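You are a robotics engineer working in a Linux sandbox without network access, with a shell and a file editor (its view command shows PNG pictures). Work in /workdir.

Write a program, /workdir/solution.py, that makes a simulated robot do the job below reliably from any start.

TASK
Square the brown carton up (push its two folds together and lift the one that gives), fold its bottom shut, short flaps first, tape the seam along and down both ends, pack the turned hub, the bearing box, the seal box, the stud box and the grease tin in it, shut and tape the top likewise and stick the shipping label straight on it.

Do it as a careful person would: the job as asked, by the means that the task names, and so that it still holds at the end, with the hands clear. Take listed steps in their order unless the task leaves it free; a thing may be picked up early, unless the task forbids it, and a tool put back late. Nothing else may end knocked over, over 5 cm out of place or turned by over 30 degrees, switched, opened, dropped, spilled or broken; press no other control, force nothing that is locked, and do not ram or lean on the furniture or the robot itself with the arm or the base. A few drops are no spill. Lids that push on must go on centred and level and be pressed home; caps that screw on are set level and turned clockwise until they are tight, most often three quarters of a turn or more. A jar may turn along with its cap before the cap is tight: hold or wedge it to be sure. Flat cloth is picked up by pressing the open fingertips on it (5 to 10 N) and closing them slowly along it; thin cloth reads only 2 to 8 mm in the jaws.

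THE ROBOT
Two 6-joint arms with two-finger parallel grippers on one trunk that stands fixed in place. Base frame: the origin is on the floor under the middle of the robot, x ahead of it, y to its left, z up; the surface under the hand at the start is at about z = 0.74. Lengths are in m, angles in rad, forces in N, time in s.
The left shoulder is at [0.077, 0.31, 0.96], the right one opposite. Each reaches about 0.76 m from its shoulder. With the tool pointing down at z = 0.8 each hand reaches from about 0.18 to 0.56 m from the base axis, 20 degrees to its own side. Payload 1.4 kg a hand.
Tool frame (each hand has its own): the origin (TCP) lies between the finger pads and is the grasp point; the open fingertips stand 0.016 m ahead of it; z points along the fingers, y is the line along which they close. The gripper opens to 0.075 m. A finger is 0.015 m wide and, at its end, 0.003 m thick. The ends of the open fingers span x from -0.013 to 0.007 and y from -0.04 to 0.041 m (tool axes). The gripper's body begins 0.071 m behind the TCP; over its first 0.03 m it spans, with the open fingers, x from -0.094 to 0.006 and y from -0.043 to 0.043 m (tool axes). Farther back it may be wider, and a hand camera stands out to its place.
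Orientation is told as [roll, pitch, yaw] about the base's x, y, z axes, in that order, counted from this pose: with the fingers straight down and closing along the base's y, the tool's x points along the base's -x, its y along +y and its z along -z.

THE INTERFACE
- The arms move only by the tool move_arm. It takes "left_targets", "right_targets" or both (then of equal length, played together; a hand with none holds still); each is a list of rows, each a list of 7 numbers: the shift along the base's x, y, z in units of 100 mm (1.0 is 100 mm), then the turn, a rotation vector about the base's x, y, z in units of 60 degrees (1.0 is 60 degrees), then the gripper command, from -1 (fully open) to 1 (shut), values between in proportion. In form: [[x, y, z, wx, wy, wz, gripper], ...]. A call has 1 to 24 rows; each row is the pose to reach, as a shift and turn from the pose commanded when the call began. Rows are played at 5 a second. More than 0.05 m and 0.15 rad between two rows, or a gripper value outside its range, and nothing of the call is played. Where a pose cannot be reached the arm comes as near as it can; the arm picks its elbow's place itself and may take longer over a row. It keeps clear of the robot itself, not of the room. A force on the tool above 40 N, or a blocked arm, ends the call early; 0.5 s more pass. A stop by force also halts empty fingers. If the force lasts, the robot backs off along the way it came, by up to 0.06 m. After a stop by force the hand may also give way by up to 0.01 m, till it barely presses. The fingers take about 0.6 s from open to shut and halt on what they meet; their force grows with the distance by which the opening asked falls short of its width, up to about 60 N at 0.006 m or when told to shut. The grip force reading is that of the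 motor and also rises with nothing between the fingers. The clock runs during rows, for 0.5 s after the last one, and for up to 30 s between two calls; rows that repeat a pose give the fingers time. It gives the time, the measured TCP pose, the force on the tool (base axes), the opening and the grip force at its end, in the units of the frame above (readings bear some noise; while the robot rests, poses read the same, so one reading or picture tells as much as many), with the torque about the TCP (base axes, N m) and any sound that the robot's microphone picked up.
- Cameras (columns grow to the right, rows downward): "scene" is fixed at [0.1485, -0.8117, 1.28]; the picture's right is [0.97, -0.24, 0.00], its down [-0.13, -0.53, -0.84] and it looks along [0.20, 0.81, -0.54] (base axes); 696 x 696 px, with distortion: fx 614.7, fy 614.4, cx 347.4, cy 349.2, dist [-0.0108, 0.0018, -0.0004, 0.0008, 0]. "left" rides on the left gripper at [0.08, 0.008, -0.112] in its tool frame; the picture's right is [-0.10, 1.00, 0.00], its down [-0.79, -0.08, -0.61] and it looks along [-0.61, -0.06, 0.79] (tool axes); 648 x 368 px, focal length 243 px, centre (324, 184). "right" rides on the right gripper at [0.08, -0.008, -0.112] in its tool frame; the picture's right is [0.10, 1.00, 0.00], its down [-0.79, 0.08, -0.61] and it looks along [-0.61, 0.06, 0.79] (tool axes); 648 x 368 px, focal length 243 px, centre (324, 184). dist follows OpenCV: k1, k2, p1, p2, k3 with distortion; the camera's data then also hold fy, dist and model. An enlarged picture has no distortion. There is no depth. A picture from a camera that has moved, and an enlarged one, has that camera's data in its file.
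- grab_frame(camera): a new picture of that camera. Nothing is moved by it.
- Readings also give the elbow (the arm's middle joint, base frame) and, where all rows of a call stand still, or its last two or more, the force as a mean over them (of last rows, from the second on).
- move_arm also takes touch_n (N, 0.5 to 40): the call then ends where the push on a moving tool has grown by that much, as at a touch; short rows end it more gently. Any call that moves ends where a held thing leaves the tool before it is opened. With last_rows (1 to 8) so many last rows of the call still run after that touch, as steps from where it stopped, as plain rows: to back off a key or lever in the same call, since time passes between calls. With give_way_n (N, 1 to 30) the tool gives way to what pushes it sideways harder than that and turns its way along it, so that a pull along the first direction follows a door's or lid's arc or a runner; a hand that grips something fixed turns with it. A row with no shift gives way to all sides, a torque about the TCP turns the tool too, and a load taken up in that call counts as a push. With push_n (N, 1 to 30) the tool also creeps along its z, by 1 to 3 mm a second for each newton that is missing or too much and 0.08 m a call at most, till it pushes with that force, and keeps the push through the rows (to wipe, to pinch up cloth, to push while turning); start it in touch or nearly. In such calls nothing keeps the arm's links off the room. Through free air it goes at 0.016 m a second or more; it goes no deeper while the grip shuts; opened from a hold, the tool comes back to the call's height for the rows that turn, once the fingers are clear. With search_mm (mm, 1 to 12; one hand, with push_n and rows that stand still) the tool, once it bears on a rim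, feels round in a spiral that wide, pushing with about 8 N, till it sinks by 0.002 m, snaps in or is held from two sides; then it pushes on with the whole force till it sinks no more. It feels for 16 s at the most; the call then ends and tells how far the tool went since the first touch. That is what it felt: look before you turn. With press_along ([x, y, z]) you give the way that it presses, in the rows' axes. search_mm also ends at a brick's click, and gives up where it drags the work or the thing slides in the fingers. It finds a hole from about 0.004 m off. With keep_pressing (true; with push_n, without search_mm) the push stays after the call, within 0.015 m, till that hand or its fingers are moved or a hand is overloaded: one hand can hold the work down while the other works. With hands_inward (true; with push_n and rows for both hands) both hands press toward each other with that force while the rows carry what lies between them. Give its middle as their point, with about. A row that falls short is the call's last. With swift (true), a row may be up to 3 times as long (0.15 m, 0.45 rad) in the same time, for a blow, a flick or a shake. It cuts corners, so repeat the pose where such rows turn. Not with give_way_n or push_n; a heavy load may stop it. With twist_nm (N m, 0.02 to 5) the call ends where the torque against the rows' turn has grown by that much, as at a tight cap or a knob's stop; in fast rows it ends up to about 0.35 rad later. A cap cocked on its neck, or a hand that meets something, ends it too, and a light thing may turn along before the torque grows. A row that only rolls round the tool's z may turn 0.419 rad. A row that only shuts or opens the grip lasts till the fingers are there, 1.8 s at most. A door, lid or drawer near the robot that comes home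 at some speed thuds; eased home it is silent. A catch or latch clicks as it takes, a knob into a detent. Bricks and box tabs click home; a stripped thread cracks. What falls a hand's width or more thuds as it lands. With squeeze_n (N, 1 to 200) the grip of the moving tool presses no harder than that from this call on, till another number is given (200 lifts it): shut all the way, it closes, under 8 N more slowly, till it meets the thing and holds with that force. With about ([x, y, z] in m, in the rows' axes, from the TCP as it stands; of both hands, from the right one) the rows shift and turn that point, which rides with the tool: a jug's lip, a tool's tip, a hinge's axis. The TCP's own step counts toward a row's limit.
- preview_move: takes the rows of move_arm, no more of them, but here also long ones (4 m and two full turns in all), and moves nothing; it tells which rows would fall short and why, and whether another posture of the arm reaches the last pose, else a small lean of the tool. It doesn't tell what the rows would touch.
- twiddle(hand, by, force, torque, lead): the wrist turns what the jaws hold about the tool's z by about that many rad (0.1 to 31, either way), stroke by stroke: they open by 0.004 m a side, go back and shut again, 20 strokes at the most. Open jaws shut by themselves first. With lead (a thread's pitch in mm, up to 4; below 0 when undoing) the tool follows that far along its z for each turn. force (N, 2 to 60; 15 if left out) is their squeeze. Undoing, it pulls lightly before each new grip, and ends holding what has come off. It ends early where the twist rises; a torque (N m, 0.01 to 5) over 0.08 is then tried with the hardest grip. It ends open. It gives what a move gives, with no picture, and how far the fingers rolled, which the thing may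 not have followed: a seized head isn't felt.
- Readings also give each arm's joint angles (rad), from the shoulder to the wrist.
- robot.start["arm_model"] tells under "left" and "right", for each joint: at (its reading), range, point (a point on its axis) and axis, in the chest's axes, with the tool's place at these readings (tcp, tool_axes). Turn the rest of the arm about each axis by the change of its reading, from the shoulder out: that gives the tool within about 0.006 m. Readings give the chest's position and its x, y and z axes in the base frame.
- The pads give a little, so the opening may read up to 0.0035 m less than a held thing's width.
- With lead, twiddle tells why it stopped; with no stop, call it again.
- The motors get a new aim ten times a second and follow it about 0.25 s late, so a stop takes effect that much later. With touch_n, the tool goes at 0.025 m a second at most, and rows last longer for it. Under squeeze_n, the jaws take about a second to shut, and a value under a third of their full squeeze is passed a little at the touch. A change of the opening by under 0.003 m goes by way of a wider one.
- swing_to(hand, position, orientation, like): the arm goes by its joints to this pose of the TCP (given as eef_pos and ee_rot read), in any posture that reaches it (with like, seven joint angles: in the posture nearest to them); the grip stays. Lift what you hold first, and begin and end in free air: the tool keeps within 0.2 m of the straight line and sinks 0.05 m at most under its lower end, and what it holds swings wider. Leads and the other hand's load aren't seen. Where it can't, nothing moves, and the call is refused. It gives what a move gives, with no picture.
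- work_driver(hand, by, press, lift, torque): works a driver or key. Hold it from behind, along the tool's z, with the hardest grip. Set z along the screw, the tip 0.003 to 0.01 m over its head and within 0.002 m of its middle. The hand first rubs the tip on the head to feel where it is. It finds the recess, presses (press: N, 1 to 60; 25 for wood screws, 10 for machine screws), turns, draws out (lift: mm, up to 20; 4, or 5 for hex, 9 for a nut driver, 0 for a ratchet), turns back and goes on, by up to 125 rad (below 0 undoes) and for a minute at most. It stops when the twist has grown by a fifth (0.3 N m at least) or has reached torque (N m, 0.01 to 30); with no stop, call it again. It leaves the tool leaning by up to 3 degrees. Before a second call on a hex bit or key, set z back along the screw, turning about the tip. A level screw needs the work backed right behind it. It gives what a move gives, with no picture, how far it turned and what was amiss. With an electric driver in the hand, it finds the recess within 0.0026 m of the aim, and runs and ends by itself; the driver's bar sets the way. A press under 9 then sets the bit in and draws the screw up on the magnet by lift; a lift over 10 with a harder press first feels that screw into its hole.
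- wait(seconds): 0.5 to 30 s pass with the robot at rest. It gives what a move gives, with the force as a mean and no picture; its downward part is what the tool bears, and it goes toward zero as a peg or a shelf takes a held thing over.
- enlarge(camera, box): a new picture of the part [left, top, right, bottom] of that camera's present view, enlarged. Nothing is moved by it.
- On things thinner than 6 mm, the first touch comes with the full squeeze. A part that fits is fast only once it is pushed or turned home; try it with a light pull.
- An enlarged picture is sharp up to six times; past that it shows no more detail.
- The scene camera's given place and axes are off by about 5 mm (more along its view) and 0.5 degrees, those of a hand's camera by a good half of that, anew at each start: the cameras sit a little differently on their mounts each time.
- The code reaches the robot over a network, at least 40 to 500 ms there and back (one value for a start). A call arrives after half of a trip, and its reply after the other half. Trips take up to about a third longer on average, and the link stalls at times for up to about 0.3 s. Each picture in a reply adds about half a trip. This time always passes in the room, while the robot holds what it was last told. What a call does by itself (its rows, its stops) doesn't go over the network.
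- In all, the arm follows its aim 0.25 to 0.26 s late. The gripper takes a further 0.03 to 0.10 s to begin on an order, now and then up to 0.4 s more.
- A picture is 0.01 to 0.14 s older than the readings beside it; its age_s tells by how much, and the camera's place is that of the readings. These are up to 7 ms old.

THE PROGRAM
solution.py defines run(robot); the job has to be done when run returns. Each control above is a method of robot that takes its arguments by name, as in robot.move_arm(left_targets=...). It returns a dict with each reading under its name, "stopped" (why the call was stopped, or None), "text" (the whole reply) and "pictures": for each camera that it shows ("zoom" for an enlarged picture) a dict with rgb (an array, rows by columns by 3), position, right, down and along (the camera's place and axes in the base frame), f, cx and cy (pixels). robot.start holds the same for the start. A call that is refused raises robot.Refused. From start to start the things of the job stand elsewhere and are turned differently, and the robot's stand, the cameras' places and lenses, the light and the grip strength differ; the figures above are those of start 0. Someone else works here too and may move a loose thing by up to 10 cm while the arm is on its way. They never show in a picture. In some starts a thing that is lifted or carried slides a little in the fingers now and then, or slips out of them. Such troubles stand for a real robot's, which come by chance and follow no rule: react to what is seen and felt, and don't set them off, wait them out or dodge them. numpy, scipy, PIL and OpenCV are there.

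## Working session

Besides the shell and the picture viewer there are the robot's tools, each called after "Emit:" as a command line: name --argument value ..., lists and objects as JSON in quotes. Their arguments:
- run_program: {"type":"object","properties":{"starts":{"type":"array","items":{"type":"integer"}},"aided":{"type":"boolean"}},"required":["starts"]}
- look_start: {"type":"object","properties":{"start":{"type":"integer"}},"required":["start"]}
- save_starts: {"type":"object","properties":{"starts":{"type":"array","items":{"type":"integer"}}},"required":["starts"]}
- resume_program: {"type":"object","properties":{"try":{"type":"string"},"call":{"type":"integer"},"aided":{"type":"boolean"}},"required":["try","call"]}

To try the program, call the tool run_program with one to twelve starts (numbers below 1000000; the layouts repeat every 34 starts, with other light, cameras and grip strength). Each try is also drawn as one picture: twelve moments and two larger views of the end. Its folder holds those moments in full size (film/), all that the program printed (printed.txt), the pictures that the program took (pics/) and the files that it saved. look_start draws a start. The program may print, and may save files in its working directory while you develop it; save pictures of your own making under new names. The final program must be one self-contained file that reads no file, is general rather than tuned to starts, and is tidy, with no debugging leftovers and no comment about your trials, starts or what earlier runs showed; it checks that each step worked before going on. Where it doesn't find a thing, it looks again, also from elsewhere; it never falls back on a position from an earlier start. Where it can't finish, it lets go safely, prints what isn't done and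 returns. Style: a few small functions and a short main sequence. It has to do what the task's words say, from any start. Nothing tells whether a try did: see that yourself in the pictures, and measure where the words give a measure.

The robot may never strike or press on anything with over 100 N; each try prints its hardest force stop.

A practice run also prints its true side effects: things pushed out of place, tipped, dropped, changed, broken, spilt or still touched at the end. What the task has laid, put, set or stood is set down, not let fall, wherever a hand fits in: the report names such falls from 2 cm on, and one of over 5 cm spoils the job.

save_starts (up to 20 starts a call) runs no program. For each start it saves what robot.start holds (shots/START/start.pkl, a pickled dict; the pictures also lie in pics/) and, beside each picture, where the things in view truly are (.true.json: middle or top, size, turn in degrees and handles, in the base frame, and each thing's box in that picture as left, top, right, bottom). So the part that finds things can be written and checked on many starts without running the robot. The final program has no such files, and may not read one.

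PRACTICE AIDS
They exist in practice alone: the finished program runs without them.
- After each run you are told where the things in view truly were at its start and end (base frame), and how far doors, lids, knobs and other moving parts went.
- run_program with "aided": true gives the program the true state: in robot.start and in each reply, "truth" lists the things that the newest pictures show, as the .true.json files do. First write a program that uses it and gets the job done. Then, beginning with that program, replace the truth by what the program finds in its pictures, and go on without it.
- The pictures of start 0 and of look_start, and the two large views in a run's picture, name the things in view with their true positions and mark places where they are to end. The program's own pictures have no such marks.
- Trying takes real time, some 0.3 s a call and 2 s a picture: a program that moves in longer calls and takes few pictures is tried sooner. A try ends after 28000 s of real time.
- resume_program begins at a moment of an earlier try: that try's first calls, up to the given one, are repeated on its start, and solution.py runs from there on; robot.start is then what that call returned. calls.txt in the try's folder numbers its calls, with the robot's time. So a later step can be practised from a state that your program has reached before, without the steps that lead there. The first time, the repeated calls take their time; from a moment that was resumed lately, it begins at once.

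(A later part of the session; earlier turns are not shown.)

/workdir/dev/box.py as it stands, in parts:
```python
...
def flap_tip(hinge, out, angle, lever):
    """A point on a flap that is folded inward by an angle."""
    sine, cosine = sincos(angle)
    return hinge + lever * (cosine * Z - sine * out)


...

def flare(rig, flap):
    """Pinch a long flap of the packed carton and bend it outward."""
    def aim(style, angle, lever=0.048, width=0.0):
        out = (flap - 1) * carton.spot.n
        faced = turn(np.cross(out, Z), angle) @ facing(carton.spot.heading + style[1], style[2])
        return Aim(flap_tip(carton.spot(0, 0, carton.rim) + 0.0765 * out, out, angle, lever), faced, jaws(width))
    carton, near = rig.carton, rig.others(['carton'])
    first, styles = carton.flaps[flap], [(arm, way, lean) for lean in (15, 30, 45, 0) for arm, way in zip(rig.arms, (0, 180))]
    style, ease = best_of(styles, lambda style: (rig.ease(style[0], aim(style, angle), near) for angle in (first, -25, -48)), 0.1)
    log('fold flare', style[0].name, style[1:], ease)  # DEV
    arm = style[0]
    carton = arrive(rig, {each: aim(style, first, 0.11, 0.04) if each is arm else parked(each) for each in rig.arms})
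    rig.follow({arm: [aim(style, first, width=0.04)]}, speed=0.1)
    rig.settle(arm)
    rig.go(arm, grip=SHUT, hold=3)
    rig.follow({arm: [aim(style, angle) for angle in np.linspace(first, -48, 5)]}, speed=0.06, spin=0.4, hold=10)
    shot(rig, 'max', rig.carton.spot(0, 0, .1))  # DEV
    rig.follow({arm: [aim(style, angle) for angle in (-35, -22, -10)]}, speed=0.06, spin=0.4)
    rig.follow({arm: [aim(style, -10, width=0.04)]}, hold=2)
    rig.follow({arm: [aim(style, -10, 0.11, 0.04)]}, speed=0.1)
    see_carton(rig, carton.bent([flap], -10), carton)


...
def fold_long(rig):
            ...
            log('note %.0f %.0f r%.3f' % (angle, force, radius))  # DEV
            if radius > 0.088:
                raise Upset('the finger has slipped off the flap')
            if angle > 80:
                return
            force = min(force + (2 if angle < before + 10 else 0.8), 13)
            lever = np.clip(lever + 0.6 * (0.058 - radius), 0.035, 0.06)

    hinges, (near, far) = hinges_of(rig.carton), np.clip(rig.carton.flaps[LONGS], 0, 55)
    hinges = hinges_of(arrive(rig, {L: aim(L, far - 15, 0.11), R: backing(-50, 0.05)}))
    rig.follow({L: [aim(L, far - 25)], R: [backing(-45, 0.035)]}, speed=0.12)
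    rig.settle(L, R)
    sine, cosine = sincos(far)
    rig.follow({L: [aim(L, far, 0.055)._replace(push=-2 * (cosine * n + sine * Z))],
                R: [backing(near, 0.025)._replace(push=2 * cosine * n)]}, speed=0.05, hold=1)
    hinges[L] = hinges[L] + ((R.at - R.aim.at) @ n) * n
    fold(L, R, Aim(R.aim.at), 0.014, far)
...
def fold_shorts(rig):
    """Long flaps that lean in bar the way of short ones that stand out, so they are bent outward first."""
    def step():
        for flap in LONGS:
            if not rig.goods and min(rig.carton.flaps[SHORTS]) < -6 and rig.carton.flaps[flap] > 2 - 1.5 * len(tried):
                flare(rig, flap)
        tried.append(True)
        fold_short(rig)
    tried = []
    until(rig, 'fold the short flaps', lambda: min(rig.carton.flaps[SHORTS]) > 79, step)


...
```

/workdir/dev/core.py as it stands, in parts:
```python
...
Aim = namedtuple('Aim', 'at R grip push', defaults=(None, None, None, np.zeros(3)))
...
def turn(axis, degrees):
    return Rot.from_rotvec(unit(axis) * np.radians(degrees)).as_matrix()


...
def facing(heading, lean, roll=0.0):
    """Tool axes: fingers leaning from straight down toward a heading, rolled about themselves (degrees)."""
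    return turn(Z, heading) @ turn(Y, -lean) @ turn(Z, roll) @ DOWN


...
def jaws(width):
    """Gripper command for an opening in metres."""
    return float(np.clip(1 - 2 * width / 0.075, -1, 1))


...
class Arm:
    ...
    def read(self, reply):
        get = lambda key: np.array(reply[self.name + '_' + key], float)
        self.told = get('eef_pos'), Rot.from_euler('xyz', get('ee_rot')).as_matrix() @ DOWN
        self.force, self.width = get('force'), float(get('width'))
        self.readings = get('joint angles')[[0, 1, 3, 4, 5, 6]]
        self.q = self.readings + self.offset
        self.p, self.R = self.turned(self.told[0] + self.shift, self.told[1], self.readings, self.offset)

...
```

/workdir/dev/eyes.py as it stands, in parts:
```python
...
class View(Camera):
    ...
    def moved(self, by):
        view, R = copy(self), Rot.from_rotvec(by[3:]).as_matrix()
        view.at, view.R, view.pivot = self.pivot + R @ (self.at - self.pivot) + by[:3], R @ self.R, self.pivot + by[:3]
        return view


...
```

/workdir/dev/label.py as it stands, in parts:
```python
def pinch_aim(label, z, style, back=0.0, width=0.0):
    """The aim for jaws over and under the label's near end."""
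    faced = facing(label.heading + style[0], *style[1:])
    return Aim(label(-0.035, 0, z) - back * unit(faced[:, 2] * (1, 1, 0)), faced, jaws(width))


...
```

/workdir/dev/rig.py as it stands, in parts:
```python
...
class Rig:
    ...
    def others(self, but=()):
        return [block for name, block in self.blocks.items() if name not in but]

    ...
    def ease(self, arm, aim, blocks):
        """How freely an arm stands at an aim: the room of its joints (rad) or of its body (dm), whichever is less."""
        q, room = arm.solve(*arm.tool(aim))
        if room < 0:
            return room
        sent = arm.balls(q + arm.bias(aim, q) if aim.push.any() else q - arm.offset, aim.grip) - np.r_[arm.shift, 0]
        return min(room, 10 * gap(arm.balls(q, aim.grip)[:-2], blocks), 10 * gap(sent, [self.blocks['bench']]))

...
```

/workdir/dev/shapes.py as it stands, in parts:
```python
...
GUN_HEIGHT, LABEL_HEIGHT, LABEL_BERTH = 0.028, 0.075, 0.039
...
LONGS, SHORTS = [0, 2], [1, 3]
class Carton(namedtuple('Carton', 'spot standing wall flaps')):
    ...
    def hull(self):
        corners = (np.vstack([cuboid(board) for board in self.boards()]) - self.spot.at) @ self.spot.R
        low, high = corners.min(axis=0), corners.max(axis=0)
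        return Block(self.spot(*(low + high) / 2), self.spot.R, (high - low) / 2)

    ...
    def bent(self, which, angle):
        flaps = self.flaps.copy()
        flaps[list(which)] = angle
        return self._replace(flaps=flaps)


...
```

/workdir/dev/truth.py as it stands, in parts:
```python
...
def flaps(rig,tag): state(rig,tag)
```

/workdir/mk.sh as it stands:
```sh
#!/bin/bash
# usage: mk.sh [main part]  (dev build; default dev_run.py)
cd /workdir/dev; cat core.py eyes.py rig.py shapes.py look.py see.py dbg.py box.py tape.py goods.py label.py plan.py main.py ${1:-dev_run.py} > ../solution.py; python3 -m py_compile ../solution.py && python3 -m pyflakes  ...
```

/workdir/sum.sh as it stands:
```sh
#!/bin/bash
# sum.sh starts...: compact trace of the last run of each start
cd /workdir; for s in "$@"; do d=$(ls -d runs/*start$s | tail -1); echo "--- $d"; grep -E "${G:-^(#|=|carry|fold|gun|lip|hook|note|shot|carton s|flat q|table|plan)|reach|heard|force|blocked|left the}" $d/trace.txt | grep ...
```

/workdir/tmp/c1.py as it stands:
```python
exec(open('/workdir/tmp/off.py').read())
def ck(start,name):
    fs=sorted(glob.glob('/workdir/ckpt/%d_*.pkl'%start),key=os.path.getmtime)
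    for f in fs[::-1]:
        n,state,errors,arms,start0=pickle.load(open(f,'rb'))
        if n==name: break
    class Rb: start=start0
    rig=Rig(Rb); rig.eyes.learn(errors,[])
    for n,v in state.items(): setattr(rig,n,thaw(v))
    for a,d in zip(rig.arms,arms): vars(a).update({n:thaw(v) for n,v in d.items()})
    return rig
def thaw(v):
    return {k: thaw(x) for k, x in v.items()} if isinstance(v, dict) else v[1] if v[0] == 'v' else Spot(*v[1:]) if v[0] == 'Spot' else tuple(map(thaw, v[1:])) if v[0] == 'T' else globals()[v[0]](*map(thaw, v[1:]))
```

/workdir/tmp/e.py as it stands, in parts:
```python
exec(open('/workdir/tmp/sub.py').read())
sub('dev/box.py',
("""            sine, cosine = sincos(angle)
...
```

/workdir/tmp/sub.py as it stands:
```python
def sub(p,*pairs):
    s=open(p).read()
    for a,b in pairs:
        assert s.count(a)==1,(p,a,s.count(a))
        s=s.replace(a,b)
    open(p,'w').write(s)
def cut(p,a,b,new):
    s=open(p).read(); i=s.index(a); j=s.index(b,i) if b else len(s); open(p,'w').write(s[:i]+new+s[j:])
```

```bash
cd /workdir; cat s.sh f.sh at.sh; for d in runs/06[0-9]_* ; do t=$d/trace.txt; [ -f $t ] && awk -v d=$d '/^##/{l=$0} /===== short2/{print d, l}' $t; done | cut -c1-150 | tail -60
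```

```text
#!/bin/bash
G=${G:-'^(=====|note|plan|gun (in|at))|leant|left the|reach|blocked|force'} V='^note [0-9]+ [0-9]+ r|^note tape \[' W=${W:-170} P=0 T=${T:-16} ./sum.sh "$@"
#!/bin/bash
# f.sh run_dir [sed range]
grep -E '^(#|=====|note|move|grip [a-z]+ [a-z]+ 0|plan|table|down|shot [0-9]+(_| max)|fold|carry|gun (in|rest|tow))|reach|blocked|left the|force' runs/$1/trace.txt | grep -v -E '^note [0-9]+ [0-9]+ r' | sed -E 's/ (lbf|rbf|fbf|bbf)=(89|9[0-3])//g' | cut -c1-${W:-150} | sed -n "${2:-p}"
#!/bin/bash
# at.sh run_dir_prefix : call numbers of checkpoints
cd /workdir; for d in runs/$1*; do echo -n "$(basename $d): "; grep "^=====" $d/trace.txt | while read a n t r; do t=${t#t=}; awk -v t=$t -v n=$n '$4=="wait" && ($2-t)^2<0.01 {printf "%s=%s ", n, $1}' $d/calls.txt; done; echo; done
runs/060_start68 ## 639 0.413,-0.167,-85 w91 [  0 -49  -2 -35] err 4,-5,-0 fbf=90 ltf=-34 lw=87 rtf=-47
runs/062_start102 ## 708 0.418,-0.161,-86 w91 [ -1 -49  -2 -40] err 2,-2,0 bbf=90 fbf=90 ltf=-38 lw=88 rbf=90 rtf=-48
runs/063_start144 ## 899 0.452,-0.185,-77 w92 [ -4 -45  -1 -41] err 8,-3,0 fbf=90 ltf=-41 lw=87 rbf=90 rtf=-43
runs/064_start175 ## 115 0.452,-0.188,-75 w92 [  0 -48  -3 -40] err 4,-5,0 fbf=90 ltf=-42 lw=88 rtf=-46
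runs/064_start181 ## 669 0.410,-0.166,-75 w93 [ -3 -44  -1 -48] err 7,-4,1 fbf=90 ltf=-48 lw=87 rtf=-43
runs/064_start193 ## 110 0.416,-0.178,-73 w92 [  3 -52  -2 -41] err 3,-2,0 btf=5 fbf=90 ltf=-43 lw=88 rtf=-50
runs/065_start204 ## 756 0.414,-0.174,-84 w91 [  0 -48  -2 -43] err 2,-3,-0 bbf=90 fbf=90 ltf=-43 lw=87 rbf=90 rtf=-46
runs/065_start229 ## 707 0.407,-0.166,-75 w91 [ -2 -42  -3 -27] err 7,-6,-1 fbf=90 lbf=90 ltf=-18 lw=88 rtf=-28
runs/067_start233 ## 680 0.413,-0.182,-75 w92 [ -2 -45  -1 -46] err 4,-2,0 fbf=90 lbf=90 ltf=-48 lw=87 rtf=-44
runs/067_start234 ## 672 0.409,-0.173,-76 w92 [ -1 -47  -4 -43] err 4,-4,-1 bbf=90 fbf=90 lbf=90 ltf=-45 lw=88 rtf=-44
runs/067_start235 ## 754 0.448,-0.182,-77 w92 [  0 -46  -2 -43] err 6,-5,-0 fbf=90 ltf=-44 lw=88 rbf=90 rtf=-44
runs/067_start237 ## 622 0.410,-0.174,-74 w92 [ -4 -48   0 -47] err 8,-4,-0 fbf=90 ltf=-48 lw=88 rtf=-47
runs/068_start254 ## 646 0.413,-0.168,-85 w92 [ -1 -50  -1 -41] err 5,-3,-0 fbf=90 ltf=-43 lw=88 rbf=90 rtf=-47
runs/068_start255 ## 913 0.489,-0.177,-77 w92 [ -1 -49  -4 -45] err 1,-5,-0 bbf=90 fbf=90 lbf=90 ltf=-45 lw=87 rtf=-47
runs/068_start264 ## 829 0.417,-0.168,-72 w92 [  4 -52  -5 -48] err -2,-2,-0 bbf=90 btf=5 fbf=90 lbf=90 ltf=-49 lw=88 rtf=-50
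runs/068_start265 ## 912 0.418,-0.185,-85 w91 [ -2 -49  -2 -39] err -1,-3,0 bbf=90 fbf=90 ltf=-42 lw=88 rbf=90 rtf=-48
runs/068_start267 ## 806 0.408,-0.197,-84 w92 [ -1 -50  -5 -41] err 3,0,-1 fbf=90 ltf=-44 lw=88 rtf=-48
runs/068_start270 ## 856 0.405,-0.170,-75 w92 [ -2 -47  -2 -37] err 2,-4,1 fbf=90 ltf=-36 lw=88 rtf=-45
```

```bash
cd /workdir; cat > tmp/e1.py <<'EOF'
exec(open('/workdir/tmp/sub.py').read())
sub('dev/box.py',
('def flare(rig, flap):\n    """Pinch a long flap','def flare(rig):\n    """Pinch the near long flap'),
('''        out = (flap - 1) * carton.spot.n
        faced = turn(np.cross(out, Z), angle) @ facing(carton.spot.heading + style[1], style[2])
        return Aim(flap_tip(carton.spot(0, 0, carton.rim) + 0.0765 * out, out, angle, lever), faced, jaws(width))
''','''        faced = turn(carton.spot.a, -angle) @ facing(carton.spot.heading + style[1], style[2])
        return Aim(flap_tip(carton.spot(0, -0.0765, carton.rim), -carton.spot.n, angle, lever), faced, jaws(width))
'''),
('first, styles = carton.flaps[flap],','first, styles = carton.flaps[0],'),
('carton.bent([flap], -10)','carton.bent([0], -10)'),
('''        for flap in LONGS:
            if not rig.goods and min(rig.carton.flaps[SHORTS]) < -6 and rig.carton.flaps[flap] > 2 - 1.5 * len(tried):
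                flare(rig, flap)
''','''        if not rig.goods and min(rig.carton.flaps[SHORTS]) < -6 and rig.carton.flaps[0] > 1.5 - 3 * len(tried):
            flare(rig)
'''),
('Long flaps that lean in bar the way of short ones that stand out, so they are bent outward first','A long flap that leans in bars the way of short ones that stand out, so it is bent outward first'))
EOF
python3 tmp/e1.py; ./mk.sh; python3 -c "
import numpy as np
a=np.array([0,-1,0]);Z=np.array([0,0,1]);n=np.cross(Z,a);print(np.cross(-n,Z), -a)"
```

```text
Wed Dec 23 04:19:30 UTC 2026
[0 1 0] [0 1 0]
```

Emit:
resume_program --try "068_start264" --call 784 --aided true

```text
start 264: the program ran to its end; ended at 2086 s after 270 calls; force stops 0; side effects: none; picture: runs/071_start264/film.png
truly, at the start (base frame, m): brown carton middle [0.394, -0.086, 0.742], turned -86.0 degrees; turned hub middle [0.529, 0.292, 0.755], turned 113.0 degrees; brown carton inside top [0.355, -0.089, 0.818], turned -86.0 degrees; bearing box middle [0.315, 0.09, 0.75], turned 147.0 degrees; seal box middle [0.413, 0.25, 0.751], turned 93.0 degrees; stud box middle [0.409, 0.157, 0.754], turned -148.0 degrees; grease tin middle [0.327, 0.258, 0.753], turned 52.0 degrees; shipping label middle [0.506, 0.169, 0.815], turned -82.0 degrees; brown carton left bottom flap middle [0.312, -0.063, 0.748], turned to 0.0 degrees (shut 90.0, open 0.0); brown carton front bottom flap middle [0.31, -0.093, 0.742], turned to 0.0 degrees (shut 90.0, open 0.0); brown carton left wall middle [0.392, -0.056, 0.748], turned to 2.0 degrees (shut 90.0, open 0.0); brown carton back bottom flap middle [0.322, -0.242, 0.751], turned to 0.0 degrees (shut 90.0, open 0.0); brown carton back wall middle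 [0.406, -0.236, 0.751], turned to 178.0 degrees (shut 90.0, open 0.0); brown carton right bottom flap middle [0.328, -0.272, 0.744], turned to -0.0 degrees (shut 90.0, open 0.0); brown carton left top flap middle [0.471, -0.05, 0.748], turned to 0.0 degrees (shut 90.0, open 0.0); brown carton front top flap middle [0.478, -0.08, 0.742], turned to 0.0 degrees (shut 90.0, open 0.0)
truly, at the end (base frame, m): brown carton middle [0.542, -0.136, 0.787], turned -44.0 degrees; shipping label middle [0.513, -0.171, 0.835], turned -134.0 degrees; brown carton back top flap middle [0.466, -0.223, 0.833], turned to 89.9 degrees (shut 90.0, open 0.0); brown carton back wall middle [0.439, -0.25, 0.787], turned to 91.8 degrees (shut 90.0, open 0.0); brown carton right top flap middle [0.54, -0.241, 0.829], turned to 90.0 degrees (shut 90.0, open 0.0); brown carton left top flap middle [0.442, -0.145, 0.829], turned to 90.0 degrees (shut 90.0, open 0.0); brown carton front top flap middle [0.516, -0.164, 0.833], turned to 90.3 degrees (shut 90.0, open 0.0); brown carton right wall middle [0.568, -0.267, 0.787], turned to 88.2 degrees (shut 90.0, open 0.0); brown carton back bottom flap middle [0.466, -0.223, 0.742], turned to 90.0 degrees (shut 90.0, open 0.0); brown carton left wall middle [0.413, -0.119, 0.787], turned to 88.2 degrees (shut 90.0, open 0.0); label feeder middle [0.538, 0.173, 0.777], turned -82.0 degrees; red tape gun middle [0.568, -0.498, 0.769], turned 1.0 degrees
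truly, parts that move: brown carton left bottom flap turns from 90 (shut) to 0 (open) degrees: 0 at the start, 0 to 152.2 on the way, 89.7 at the end; brown carton front bottom flap turns from 90 (shut) to 0 (open) degrees: 0 at the start, -0.3 to 90.4 on the way, 90 at the end; brown carton left wall turns from 90 (shut) to 0 (open) degrees: 2 at the start, 2 to 106.3 on the way, 88.2 at the end; brown carton back bottom flap turns from 90 (shut) to 0 (open) degrees: 0 at the start, 0 to 90.4 on the way, 90 at the end; brown carton back wall turns from 90 (shut) to 0 (open) degrees: 178 at the start, 45 to 178 on the way, 91.8 at the end; brown carton right bottom flap turns from 90 (shut) to 0 (open) degrees: -0 at the start, -0 to 149.9 on the way, 89.7 at the end; brown carton left top flap turns from 90 (shut) to 0 (open) degrees: 0 at the start, -87.6 to 141.4 on the way, 90 at the end; brown carton front top flap turns from 90 (shut) to 0 (open) degrees: 0 at the start, -3.2 to 90.3 on the way, 90.3 at the end
```

```bash
cd /workdir; ./f.sh 071_start264 | head -60
```

```text
fold flare left (0, 30) 0.1
## 847 0.416,-0.172,-73 w92 [  5 -52  -5 -47] err 1,-4,-1 btf=5 ltf=-49 lw=88 rtf=-50
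shot 853 max btf=-46 ltf=-49 lw=88
## 859 0.413,-0.175,-73 w92 [-17 -52  -6 -47] err 1,-5,-0 btf=-18 ltf=-49 lw=87 rtf=-50
fold [((0, 35, -20), 0.06), ((0, 35, 0), 0.06)]
## 865 0.414,-0.174,-73 w92 [-18 -52  -6 -47] err 1,-4,-0 btf=-18 ltf=-49 lw=87 rtf=-50
shot 873 max ltf=141 lw=87 rtf=144
## 877 0.415,-0.176,-73 w92 [-17  87  -6  84] err 2,-5,-0 btf=-18 ltf=85 lw=87 rtf=86
===== long2 t=1622.80 cpu 5 04:39:35
carry [(0, 55, 0), (77.28831023223604, 70, -45)] 0.09
## 883 0.415,-0.174,-74 w93 [-17  87  -5  84] err 1,-5,-1 ltf=85 lw=87 rtf=86
## 894 0.479,-0.190,-45 w91 [-18  80  -3  84] err 3,-2,0 ltf=85 lw=87 rtf=86
fold [((45, 55, -20), 0.06), ((45, 55, -20), 0.06)]
## 900 0.478,-0.189,-45 w92 [-17  80  -1  84] err 2,-2,0 btf=-18 ltf=85 rtf=86
L t1690 at 494,-181,857 e 25,-17,21 d -5,-7,-1 F 0,2,3 w0.0 c115/21 stopped in row 6 (left hand): the arm was blocked (hand on something outside); the
R t1690 at 418,-251,857 e -4,-5,-4 d -1,2,-1 F -1,0,1 w0.0 c13/6 stopped in row 6 (left hand): the arm was blocked (hand on something outside); the co
note fold the long flaps stopped in row 6 (left hand): the arm was blocked (hand on something outside); the commanded pose is now the measured one
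## 919 0.473,-0.197,-44 w91 [ 4 81 45 83] err 3,-2,-1 btf=3 ftf=46 ltf=88 lw=88 rtf=86
fold [((45, 55, -20), 0.06), ((45, 55, -20), 0.06)]
## 924 0.474,-0.196,-43 w91 [ 4 81 45 83] err 3,-1,-0 btf=3 ftf=46 ltf=88 lw=88 rtf=86
## 942 0.475,-0.196,-43 w91 [43 90 51 90] err 3,0,-0 btf=50 ftf=53 ltf=88 lw=88 rtf=88
===== tape2 t=1742.40 cpu 11 04:41:13
# red tape 0.365,-0.720,19 err -4,4,-1
gun in hand 0.419 T-0.1
## 963 0.476,-0.195,-44 w92 [45 89 52 89] err 3,0,-1 btf=50 ftf=53 ltf=88 lw=88 rtf=88
## 970 0.474,-0.194,-44 w90 [88 90 89 90] err 0,-1,0 btf=90 ftf=90 ltf=90 lw=88
gun in hand 0.421 T1.3
## 101 0.475,-0.196,-44 w92 [84 90 86 90] err 3,-2,-0 btf=90 ftf=90 ltf=90 lw=88 rtf=90
gun in hand 0.411 T1.0
# red tape 0.370,-0.718,20 err -4,4,-0
## 103 0.476,-0.195,-44 w92 [84 90 84 90] err 3,-1,-0 btf=90 ftf=90 ltf=90 lw=88 rtf=90
shot 1036_right
note tape [20 21 21 21 21 21 21 21 20 20]
note tape [19 19 18]
note tape [16 13 13]
## 103 0.476,-0.195,-44 w92 [90 90 90 90] err 3,-1,-0 btf=90 ftf=90 ltf=90 lw=88 rtf=90
===== label t=1927.20 cpu 16 04:44:15
# shipping 0.511,0.178,-81 err 5,9,1
note pinch (0, 75, -90) 0.1
## 105 0.474,-0.197,-44 w92 [90 90 90 90] err 2,-4,0 btf=90 ftf=90 ltf=90 lw=88 rtf=90
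note held label q0.72 [-7.  5.  0.] -1.0
# shipping 0.500,-0.161,-135 err 8,3,0
## 107 0.478,-0.195,-45 w91 [90 90 90 90] err 1,1,-1 btf=90 ftf=90 ltf=90 lw=88 rtf=90
note laid label q0.91 [ 2. -8.  0.] 0.4 {'name': 'shipping label', 'centre': [0.499, -0.179, 0.835], 'size': [0.064, 0.1, 0.0], 'yaw': -134.0, 'tilt':
## 109 0.493,-0.190,-44 w92 [90 90 89 90] err 3,1,-0 btf=90 ftf=90 ltf=90 lw=88 rtf=90
note laid label q0.91 [-0. -7.  0.] 0.1 {'name': 'shipping label', 'centre': [0.513, -0.171, 0.835], 'size': [0.064, 0.1, 0.0], 'yaw': -134.0, 'tilt':
===== home t=2044.60 cpu 18 04:46:02
gun tow -0.07 0.1 [ 0.569 -0.491  0.74 ] 2.5443772319089843
# red tape 0.372,-0.723,21 err -2,-1,1
# red tape 0.570,-0.498,2 err 2,0,1
===== park t=2076.90 cpu 19 04:46:26
===== end t=2085.80 cpu 19 04:46:30
```

```bash
cd /workdir; grep -n -A48 '^## 900' runs/071_start264/trace.txt | cut -c1-120
```

```text
65:## 900 0.478,-0.189,-45 w92 [-17  80  -1  84] err 2,-2,0 bbf=90 btf=-18 ltf=85 rbf=90 rtf=86
66-L t1672 at 551,-114,889 e -1,0,-2 d 0,0,0 F -5,2,-1 w0.0 c11/2 
67-R t1672 at 402,-263,864 e -3,0,2 d 0,-1,0 F 0,-1,0 w0.0 c10/4 
68-L t1673 at 552,-116,894 e 0,-1,3 d 0,0,0 F -1,0,0 w0.0 c8/1 
69-R t1673 at 402,-263,859 e -3,1,-2 d 0,0,0 F -1,0,-2 w0.0 c12/4 
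70-L t1674 at 552,-114,888 e -1,0,-3 d 0,0,0 F 6,-4,0 w0.0 c11/1 
71-R t1674 at 406,-264,861 e 1,-1,0 d 0,0,0 F 0,0,-1 w0.0 c11/4 
72-L t1675 at 553,-115,893 e 1,-1,3 d 0,0,0 F -3,1,0 w0.0 c8/1 
73-L t1677 at 532,-133,889 e -3,0,-2 d 0,1,-1 F 0,2,-1 w0.0 c22/1 
74-R t1677 at 419,-248,861 e -3,-2,-1 d 0,1,0 F -3,-3,-1 w0.0 c17/7 
75-L t1680 at 525,-145,887 e 17,14,-1 d 1,-1,2 F 5,4,1 w0.0 c62/7 
76-R t1680 at 420,-248,859 e -3,-2,-3 d 0,1,0 F -2,-4,-1 w0.0 c26/10 
77-note 0 4 r0.050
78-L t1681 at 520,-148,887 e 13,12,-5 d 1,-1,2 F 6,5,1 w0.0 c72/9 
79-R t1681 at 419,-247,859 e -3,-1,-3 d 0,1,0 F -4,-4,-1 w0.0 c34/12 
80-note 5 6 r0.050
81-L t1683 at 508,-157,886 e 4,7,-4 d 1,0,1 F 4,6,1 w0.0 c76/10 
82-R t1683 at 421,-248,859 e -1,-2,-2 d -1,1,0 F -4,-5,-1 w0.0 c39/13 
83-note 22 8 r0.054
84-L t1685 at 494,-172,872 e -1,0,-7 d 0,0,0 F 6,3,4 w0.0 c69/10 
85-R t1685 at 421,-248,859 e -1,-1,-3 d -1,1,0 F -5,-4,-2 w0.0 c37/13 
86-note 50 9 r0.055
87-L t1687 at 484,-177,849 e 8,-5,-6 d -1,-2,-1 F 0,3,5 w0.0 c76/13 
88-R t1687 at 421,-248,859 e -1,-2,-3 d 0,1,0 F -3,-3,0 w0.0 c26/10 
89-note 77 10 r0.056
90-L t1690 at 494,-181,857 e 25,-17,21 d -5,-7,-1 F 0,2,3 w0.0 c115/21 stopped in row 6 (left hand): the arm was blocked
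91-R t1690 at 418,-251,857 e -4,-5,-4 d -1,2,-1 F -1,0,1 w0.0 c13/6 stopped in row 6 (left hand): the arm was blocked (h
92-L t1691 at 499,-181,865 e 0,0,0 d 0,0,0 F 0,1,2 w0.0 c12/1 
93-R t1692 at 418,-252,857 e 0,0,0 d 0,0,0 F 0,-1,-1 w0.0 c10/4 
94-note fold the long flaps stopped in row 6 (left hand): the arm was blocked (hand on something outside); the commanded
95-L t1695 at 494,-154,968 e -1,-1,7 d -1,-1,0 F 0,0,0 w0.0 c8/1 
96-R t1697 at 404,-279,946 e -1,1,-5 d 0,0,0 F 1,-1,-1 w0.0 c15/5 
97-carton q 0.75
98-## 919 0.473,-0.197,-44 w91 [ 4 81 45 83] err 3,-2,-1 bbf=90 btf=3 ftf=46 ltf=88 lw=88 rtf=86
99-fold [((45, 55, -20), 0.06), ((45, 55, -20), 0.06)]
100-R t1703 at 393,-282,869 e 1,-1,0 d 0,0,0 F -1,2,0 w0.0 c12/4 
101-L t1704 at 493,-176,932 e 2,2,1 d 0,0,0 F -1,1,-1 w0.0 c14/2 
102-carton q 0.71
103-## 924 0.474,-0.196,-43 w91 [ 4 81 45 83] err 3,-1,-0 bbf=90 btf=3 ftf=46 ltf=88 lw=88 rtf=86
104-L t1709 at 515,-153,894 e -1,0,2 d 0,0,0 F -4,3,0 w0.0 c10/2 
105-R t1709 at 403,-273,863 e 1,-1,2 d 0,0,0 F 0,0,0 w0.0 c10/4 
106-L t1710 at 516,-154,894 e 0,0,1 d 0,0,0 F -6,4,-1 w0.0 c10/2 
107-R t1710 at 401,-271,860 e -1,1,-1 d 0,0,0 F -1,1,-1 w0.0 c11/4 
108-R t1711 at 401,-271,861 e 0,1,0 d 0,0,0 F 0,0,0 w0.0 c12/4 
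109-L t1713 at 499,-168,874 e -4,-1,-2 d 0,1,-1 F 5,-3,2 w0.0 c15/1 
110-R t1713 at 419,-251,864 e -1,2,3 d 1,0,0 F -1,-1,2 w0.0 c11/5 
111-L t1716 at 488,-175,856 e 8,1,-2 d 0,-1,0 F 1,3,2 w0.0 c40/5 
112-R t1716 at 419,-251,864 e -1,2,3 d 1,0,0 F -3,-2,1 w0.0 c12/6 
113-note 66 4 r0.049
```

```bash
cd /workdir; python3 - <<'EOF'
exec(open('/workdir/tmp/sub.py').read())
sub('dev/box.py',('for angle in (first, -25, -48))','for angle in (first, -20, -41))'),('np.linspace(first, -48, 5)','np.linspace(first, -41, 5)'),('(-35, -22, -10)]','(-30, -20, -10)]'),
('np.clip(rig.carton.flaps[LONGS], 0, 55)','np.clip(rig.carton.flaps[LONGS], (-15, 0), 55)'))
EOF
for d in runs/06[0-9]_* runs/071*; do t=$d/trace.txt; grep -q 'note pinch' $t && { echo -n "${d#runs/} "; grep -E 'note (pinch|held label|laid label)' $t | sed -E "s/note //; s/\{.*'yaw': (-?[0-9.]+).*/ y\1/; s/ label//" | cut -c1-60 | tr '\n' '|'; echo; }; done; cat dev/see.py
```

```text
060_start68 pinch (0, 75, -90) 0.1|held q0.80 [2. 2. 0.] -1.1|laid q0.91 [-2. -4.  0.] -0.1  y-142.0|laid q0.91 [-2. -4.  0.] -0.1  y-142.0|
062_start102 pinch (0, 75, -90) 0.1|held q0.63 [-1.  2.  0.] -2.9|laid q0.91 [-1. -2.  0.] 0.9  y-141.0|laid q0.91 [-1. -2.  0.] 1.0  y-141.0|
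063_start144 pinch (-30, 68, 90) 0.08869633391665038|held q0.60 [-5. -3.  0.] -2.3|laid q0.91 [ 1. -1.  0.] -4.3  y-136.0|laid q0.91 [ 1. -1.  0.] -4.3  y-135.0|
064_start181 pinch (0, 75, -90) 0.1|held q0.70 [-9.  1.  0.] 0.1|laid q0.91 [ 1. -5.  0.] 0.1  y-133.0|laid q0.91 [ 1. -4.  0.] 0.2  y-133.0|
065_start229 pinch (0, 75, -90) 0.1|held q0.73 [-2. -2.  0.] 0.2|laid q0.86 [-3. -3.  0.] 0.1  y-131.0|laid q0.90 [-3. -3.  0.] 0.1  y-130.0|
067_start234 pinch (0, 75, -90) 0.1|held q0.71 [-3.  1.  0.] -0.9|laid q0.91 [-3. -5.  0.] 0.1  y-132.0|laid q0.91 [-2. -5.  0.] -0.2  y-132.0|
067_start237 pinch (0, 75, -90) 0.1|held q0.74 [-4.  3.  0.] -2.5|laid q0.91 [-1. -6.  0.] -0.0  y-136.0|laid q0.91 [-1. -5.  0.] 0.1  y-136.0|
068_start254 pinch (0, 68, -90) 0.1|held q0.61 [-3. -3.  0.] -0.7|laid q0.91 [-3. -1.  0.] 0.3  y-142.0|laid q0.91 [-3. -1.  0.] 0.4  y-141.0|
068_start255 pinch (0, 75, -90) 0.1|held q0.71 [-5. -2.  0.] -1.4|laid q0.91 [ 2. -2.  0.] 0.3  y-133.0|laid q0.91 [ 2. -2.  0.] 0.2  y-132.0|
068_start265 pinch (0, 68, -90) 0.1|held q0.80 [-7.  3.  0.] -2.6|laid q0.91 [-4. -6.  0.] 1.1  y-141.0|laid q0.91 [-4. -5.  0.] 1.2  y-141.0|
068_start267 pinch (0, 75, -90) 0.1|held q0.72 [-4.  1.  0.] -0.9|laid q0.91 [-4. -4.  0.] 0.7  y-142.0|laid q0.91 [-4. -4.  0.] 0.6  y-141.0|
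068_start270 pinch (-30, 68, 90) 0.09939783139866848|held q0.63 [-3. -8.  0.] 0.3|laid q0.91 [-1. -1.  0.] -5.6  y-141.0|laid q0.91 [-1. -1.  0.] -5.7  y-141.0|
071_start264 pinch (0, 75, -90) 0.1|held q0.72 [-7.  5.  0.] -1.0|laid q0.91 [ 2. -8.  0.] 0.4  y-134.0|laid q0.91 [-0. -7.  0.] 0.1  y-134.0|


LOOKOUTS = (((0.30, 0.22, 0.99, -5, 0, 0), (0.28, -0.52, 0.98, -15, 0, 0)),
            ((0.42, 0.16, 0.95, -65, 15, 0), (0.38, -0.42, 0.95, 60, 15, 0)),
            ((0.33, 0.02, 0.95, -35, 15, 35), (0.32, -0.30, 0.93, 0, 25, -30)),
            ((0.30, 0.30, 1.00, 0, 10, 0), (0.32, -0.06, 0.97, 25, 5, -10)),
            ((0.38, 0.20, 1.00, -15, 30, 0), (0.36, -0.49, 1.00, -32, 30, 0)))


def look_round(rig, up=0.0):
    """Views of the whole table from several sides; a hand that holds something stays where it is."""
    views = []
    for poses in LOOKOUTS:
        free = {arm: Aim(vec(*pose[:3]) + up * Z, facing(*pose[3:]), OPEN) for arm, pose in zip(rig.arms, poses) if not len(arm.held)}
        rig.travel(free)
        views += [rig.eyes.hand(arm) for arm in free]
    return views + [rig.eyes.fixed()]


def seek(rig, what, finder, at, arms):
    """What a finder makes of the views from here, or else of views from all round."""
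    for up in (None, 0.06, 0.1):
        if up and any(arm.aim.push.any() for arm in rig.arms):
            raise Upset(f'the {what} is hidden')
        views = look_round(rig, up) if up else [rig.eyes.close_up(at)] + [rig.eyes.hand(arm) for arm in arms]
        if what != 'carton':
            if up:
                note_carton(rig, find_carton(views, [rig.carton], False) or rig.carton)
            for view in views:
                view.hide(cuboid(rig.blocks['carton']))
        found = finder(views)
        if found is not None:
            return found
    raise Stuck(f'the {what} is not to be seen')


def note_carton(rig, carton):
    rig.carton, rig.blocks['carton'] = carton, carton.hull()
    check_carton(rig)  # DEV
    return carton


def see_carton(rig, *guesses):
    guesses = guesses or (rig.carton,)
    middle, loose = guesses[0].spot(0, 0, guesses[0].middle), np.any([guess.flaps[:4] != rig.carton.flaps[:4] for guess in guesses], axis=0)
    return note_carton(rig, seek(rig, 'carton', lambda views: find_carton(views, guesses, loose), middle, rig.arms))


def note_gun(rig, gun):
    rig.gun = gun
    rig.blocks.update(roll=gun.block((0.17, 0.125, 0.06), 0.068), handle=gun.block((0.14, 0.024, 0.046), -0.085, -0.017))
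    check_spot(rig, 'red tape gun', gun)  # DEV
    return gun


def see_gun(rig, guess):
    def finder(views):
        views[1].doubt[2] = 0.009
        if len(views) > 3:
            return find_gun(views, table_places(0.02), range(-180, 180, 15))
        return find_gun(views, around(guess, 0.13, 0.015), guess.heading + np.arange(-45, 46, 15))
    return note_gun(rig, seek(rig, 'tape gun', finder, guess.at, [rig.right]))


def note_label(rig, label):
    rig.label = label
    rig.blocks.update(feeder=label.block((0.123, 0.126, 0.079), 0.036), label=label.block((0.034, 0.066, 0.079), -0.035))
    check_spot(rig, 'shipping label', label.moved(degrees=-90))  # DEV
    return label


def see_label(rig, guess):
    finder = lambda views: find_label(views, around(guess, 0.12, 0.012), guess.heading + np.arange(-30, 31, 15))
    return note_label(rig, seek(rig, 'label', finder, guess.at, [rig.left]))


def label_views(rig, at):
    held, rig.left.held = rig.left.held, rig.left.held[:0]
    views = [rig.eyes.close_up(at, 0.3), rig.eyes.hand(rig.right)]
    rig.left.held = held
    return views


def see_held_label(rig, guess, z):
    """Where the label hangs over the table, as the left hand holds its near end at a height."""
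    label, quality = fit_label(label_views(rig, guess(0, 0, z)), guess, z, 26, 8)
    log('note held label q%.2f' % quality, ((label.at - guess.at) @ guess.R * 1000).round(), round(label.heading - guess.heading, 1)); check_spot(rig, 'shipping label', label.moved(degrees=-90))  # DEV
    if quality < 0.25:
        rig.left.work_with(FINGERTIP)
        raise Upset('the label is not in the hand')
    return label


def see_laid_label(rig):
    guess, z = see_carton(rig).spot.moved(0, LABEL_BERTH), rig.carton.rim + 0.002
    label, quality = fit_label(label_views(rig, guess(0, 0, z)), guess, z, 0, 1)
    log('note laid label q%.2f' % quality, ((label.at - guess.at) @ guess.R * 1000).round(), round(label.heading - guess.heading, 1), TRUTH.get('shipping label'), TRUTH.get('brown carton', {}).get('yaw'))  # DEV
    if quality < 0.3:
        raise Stuck('the label is not to be seen on the carton')
    return label


def note_good(rig, name, spot):
    rig.goods[name], rig.blocks[name] = spot, spot.block(GOODS[name])
    check_spot(rig, name, spot)  # DEV
    return spot


def open_places(rig, places, but=()):
    """Those of the places that lie on the free table and on no known thing."""
    return clear_of(within(places, rig.low + 0.015, rig.high - (0.045, 0.015)), rig.others(('table', 'label', *but)))


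def see_good(rig, name, guess, arm):
    def finder(views):
        places = around(guess, 0.13, 0.008) if len(views) < 4 else table_places(0.012)
        return find_good(views, name, open_places(rig, places, [name]))
    return note_good(rig, name, seek(rig, name, finder, guess.at, [arm]))


def take_stock(rig, views):
    """Set the cameras and arms right by the flat carton's outline and find all things; tells whether all were found."""
    carton, found = find_flat(views)
    log('flat q %.2f' % found.quality)  # DEV
    if found.quality < 0.55:
        return False
    views = rig.eyes.learn(found.errors, views)
    rig.note(rig.reply)
    for arm in rig.arms:
        arm.reset(OPEN)
    gun = find_gun(views, table_places(0.02), range(-180, 180, 15))
    label = find_label(views, table_places(0.015), range(-45, 46, 15))
    if gun is None or label is None:
        return False
    note_carton(rig, carton), note_gun(rig, gun), note_label(rig, label)
    rig.low, rig.high = free_table(views, carton.spot, [carton.hull(), label.block((0.15, 0.12, 0.07), 0.02)])
    rig.blocks['table'] = Block(vec(rig.low[0] + 0.4, 0, TABLE - 0.1), np.eye(3), vec(0.4, 1, 0.1))
    rig.blocks['leaflet'] = Block(vec(rig.high[0] + 0.145, 0, TABLE + 0.1), turn(Y, 20), vec(0.1, 1, 0.18))
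    log('table', rig.low, rig.high)  # DEV
    for name in PAINT:
        spot = find_good(views, name, open_places(rig, table_places(0.012), [name]))
        if spot is None:
            return False
        note_good(rig, name, spot)
    return True


def survey(rig):
    first = [rig.eyes.view(rig.robot.start['pictures'][name], arm) for name, arm in (('scene', None), ('left', rig.left), ('right', rig.right))]
    if not (take_stock(rig, first + look_round(rig)) or any(take_stock(rig, look_round(rig, up)) for up in (0.0, 0.04))):
        raise Stuck('not all things of the job are to be seen')
```

```bash
cd /workdir; for d in runs/063_start144 runs/068_start270 runs/068_start267 runs/068_start265; do grep -A400 '===== label' $d/trace.txt | grep -E 'shipping|held|pinch' | cut -c1-110; done; grep -n -A22 'def fit_label' dev/look.py; cat > tmp/g7.py <<'EOF'
exec(open('tmp/c1.py').read())
for s in (144,270):
    rig=ck(s,'label'); L=rig.left; print(s, rig.label.at, rig.label.heading, rig.carton.spot.at, rig.carton.spot.heading)
    carton=rig.carton; berth=carton.spot.moved(0,LABEL_BERTH)
    near, shut = rig.others(('label', 'feeder', 'carton')), carton.bent(range(4), 90).hull()
    for off in (0,-15,15,-30,30):
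      for lean in (75,68,60):
        o=[]
        for roll in (-90,90):
            style=(off,lean,roll)
            o.append(' '.join('%5.2f'%e for e in [rig.ease(L, pinch_aim(rig.label, LABEL_HEIGHT + up, style, back, 0.03), near + [shut]) for up, back in ((0, 0), (0, 0.035), (0.07, 0.03))]+[rig.ease(L, pinch_aim(berth, carton.rim + 0.006, style, back), near) for back in (0, 0.04)]))
        print(off,lean,' | '.join(o))
EOF
OMP_NUM_THREADS=1 python3 tmp/g7.py
```

```text
# shipping 0.617,0.021,-65 err 9,6,3
note pinch (-30, 68, 90) 0.08869633391665038
note held label q0.60 [-5. -3.  0.] -2.3
# shipping 0.480,-0.145,-133 err 4,-4,5
note laid label q0.91 [ 1. -1.  0.] -4.3 {'name': 'shipping label', 'centre': [0.483, -0.144, 0.835], 'size': 
note laid label q0.91 [ 1. -1.  0.] -4.3 {'name': 'shipping label', 'centre': [0.503, -0.136, 0.835], 'size': 
# shipping 0.572,0.026,-68 err 4,9,2
note pinch (-30, 68, 90) 0.09939783139866848
note held label q0.63 [-3. -8.  0.] 0.3
# shipping 0.477,-0.140,-135 err 1,-4,6
note laid label q0.91 [-1. -1.  0.] -5.6 {'name': 'shipping label', 'centre': [0.484, -0.137, 0.835], 'size': 
note laid label q0.91 [-1. -1.  0.] -5.7 {'name': 'shipping label', 'centre': [0.495, -0.12, 0.835], 'size': [
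# shipping 0.575,0.120,-102 err 12,6,2
note pinch (0, 75, -90) 0.1
note held label q0.72 [-4.  1.  0.] -0.9
# shipping 0.431,-0.179,-142 err 8,-3,-0
note laid label q0.91 [-4. -4.  0.] 0.7 {'name': 'shipping label', 'centre': [0.427, -0.185, 0.835], 'size': [
note laid label q0.91 [-4. -4.  0.] 0.6 {'name': 'shipping label', 'centre': [0.447, -0.178, 0.835], 'size': [
# shipping 0.622,0.025,-68 err 9,8,3
note pinch (0, 68, -90) 0.1
note held label q0.80 [-7.  3.  0.] -2.6
# shipping 0.427,-0.197,-144 err 6,-2,-0
note laid label q0.91 [-4. -6.  0.] 1.1 {'name': 'shipping label', 'centre': [0.423, -0.208, 0.836], 'size': [
note laid label q0.91 [-4. -5.  0.] 1.2 {'name': 'shipping label', 'centre': [0.437, -0.195, 0.836], 'size': [
137:def fit_label(views, guess, z, droop, doubt):
138-    """The spot of a loose label whose near end is at a height, and the share of its outline that the views show."""
139-    def sheet(x):
140-        spot = Spot(x, x[2])
141-        R = spot.R @ turn(Y, x[4])
142-        return [(cuboid(Block(spot(-0.035, 0, x[3]) + 0.035 * R[:, 0], R, vec(0.05, 0.032, 0.0003))), 'white')]
143-    found = fit(views, sheet, vec(*guess.at[:2], guess.heading, z, droop), vec(0.008, 0.008, 8, 0.003, doubt), (28, 18, 10, 6, 4, 3))
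144-    return Spot(found.numbers, found.numbers[2]), found.quality
145-
146-
147-def aligned(view, solids):
148-    """The view from a camera that is set right by the outline of known solids."""
149-    view.doubt = 4 * view.doubt
150-    return view.moved(fit([view], lambda _: solids, vec(0), vec(1), (24, 16, 10, 6, 4, 3)).moves[0])
151-
152-
153-def taped_share(views, points, normal, across):
154-    """The share of these points of the carton at which a strip is redder than the card to both sides of it."""
155-    best = np.zeros(len(points))
156-    for view in views:
157-        band = lambda offsets: points[:, None] + np.outer(offsets, across)
158-        red = lambda offsets: sample(view.tint[..., 0], view.project(band(offsets))).mean(axis=1)
159-        seen = view.sees(band((-0.04, 0, 0.04))).min(axis=1) * (unit(view.at - points[0]) @ normal > 0.15)
144 [0.616 0.017 0.74 ] 22.163761877024132 [ 0.46  -0.175  0.74 ] -41.5599283486163
0 75 -0.18 -0.39  0.31  0.50  0.34 | -0.06 -0.15 -0.13  0.44  0.34
0 68 -0.09 -0.26  0.42  0.62  0.57 | -0.22 -0.31 -0.29  0.44  0.44
0 60 -0.04 -0.12  0.39  0.64  0.65 | -0.33 -0.42 -0.41  0.44  0.44
-15 75 -0.16 -0.38  0.31  0.46  0.34 | -0.06 -0.06  0.16  0.54  0.43
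-15 68 -0.11 -0.26  0.43  0.48  0.47 |  0.09  0.05  0.05  0.58  0.59
-15 60 -0.06 -0.12  0.54  0.46  0.45 | -0.00 -0.05 -0.04  0.62  0.64
15 75 -0.45 -0.54 -0.54  0.51  0.23 | -0.67 -0.90 -0.86  0.34  0.33
15 68 -0.51 -0.56 -0.59  0.73  0.51 | -0.76 -0.93 -0.91  0.29  0.28
15 60 -0.56 -0.58 -0.64  0.83  0.77 | -0.81 -0.94 -0.92  0.25  0.23
-30 75 -0.04 -0.23  0.31  0.38  0.36 | -0.06 -0.05  0.32  0.66  0.65
-30 68 -0.03 -0.23  0.44  0.32  0.30 |  0.09  0.09  0.26  0.74  0.78
-30 60  0.00 -0.12  0.57  0.26  0.23 |  0.23  0.21  0.21  0.82  0.86
30 75 -1.42 -1.57 -1.55  0.54  0.28 | -0.66 -0.80 -0.77  0.20  0.17
30 68 -1.29 -1.42 -1.43  0.75  0.51 | -0.53 -0.66 -0.67  0.11  0.06
30 60 -1.21 -1.31 -1.35  0.83  0.72 | -0.45 -0.55 -0.59  0.02 -0.03
270 [0.568 0.02  0.74 ] 19.027395711627857 [ 0.458 -0.166  0.74 ] -45.302631898124794
0 75 -0.39 -0.40  0.28  0.49  0.38 | -0.06 -0.07 -0.06  0.53  0.41
0 68 -0.26 -0.30  0.37  0.50  0.50 | -0.13 -0.23 -0.21  0.55  0.56
0 60 -0.12 -0.19  0.47  0.51  0.52 | -0.25 -0.34 -0.33  0.57  0.57
-15 75 -0.39 -0.26  0.30  0.39  0.38 | -0.06 -0.06  0.24  0.64  0.54
-15 68 -0.26 -0.26  0.40  0.36  0.35 |  0.09  0.09  0.13  0.70  0.72
-15 60 -0.12 -0.19  0.49  0.33  0.32 |  0.08  0.03  0.04  0.75  0.77
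15 75 -0.18 -0.27 -0.27  0.51  0.24 | -0.59 -0.84 -0.80  0.44  0.40
15 68 -0.23 -0.29 -0.31  0.64  0.50 | -0.68 -0.86 -0.84  0.41  0.40
15 60 -0.28 -0.31 -0.36  0.70  0.72 | -0.73 -0.86 -0.84  0.38  0.37
-30 75 -0.16  0.07  0.34  0.27  0.24 |  0.03  0.29  0.40  0.77  0.71
-30 68 -0.16  0.07  0.43  0.19  0.16 |  0.12  0.32  0.35  0.82  0.76
-30 60 -0.11  0.06  0.53  0.12  0.08 |  0.26  0.29  0.30  0.88  0.84
30 75 -1.09 -1.24 -1.22  0.51  0.24 | -0.37 -0.51 -0.49  0.32  0.30
30 68 -0.97 -1.10 -1.11  0.76  0.52 | -0.26 -0.38 -0.39  0.25  0.21
30 60 -0.89 -0.99 -1.03  0.90  0.73 | -0.18 -0.28 -0.32  0.17  0.13
```

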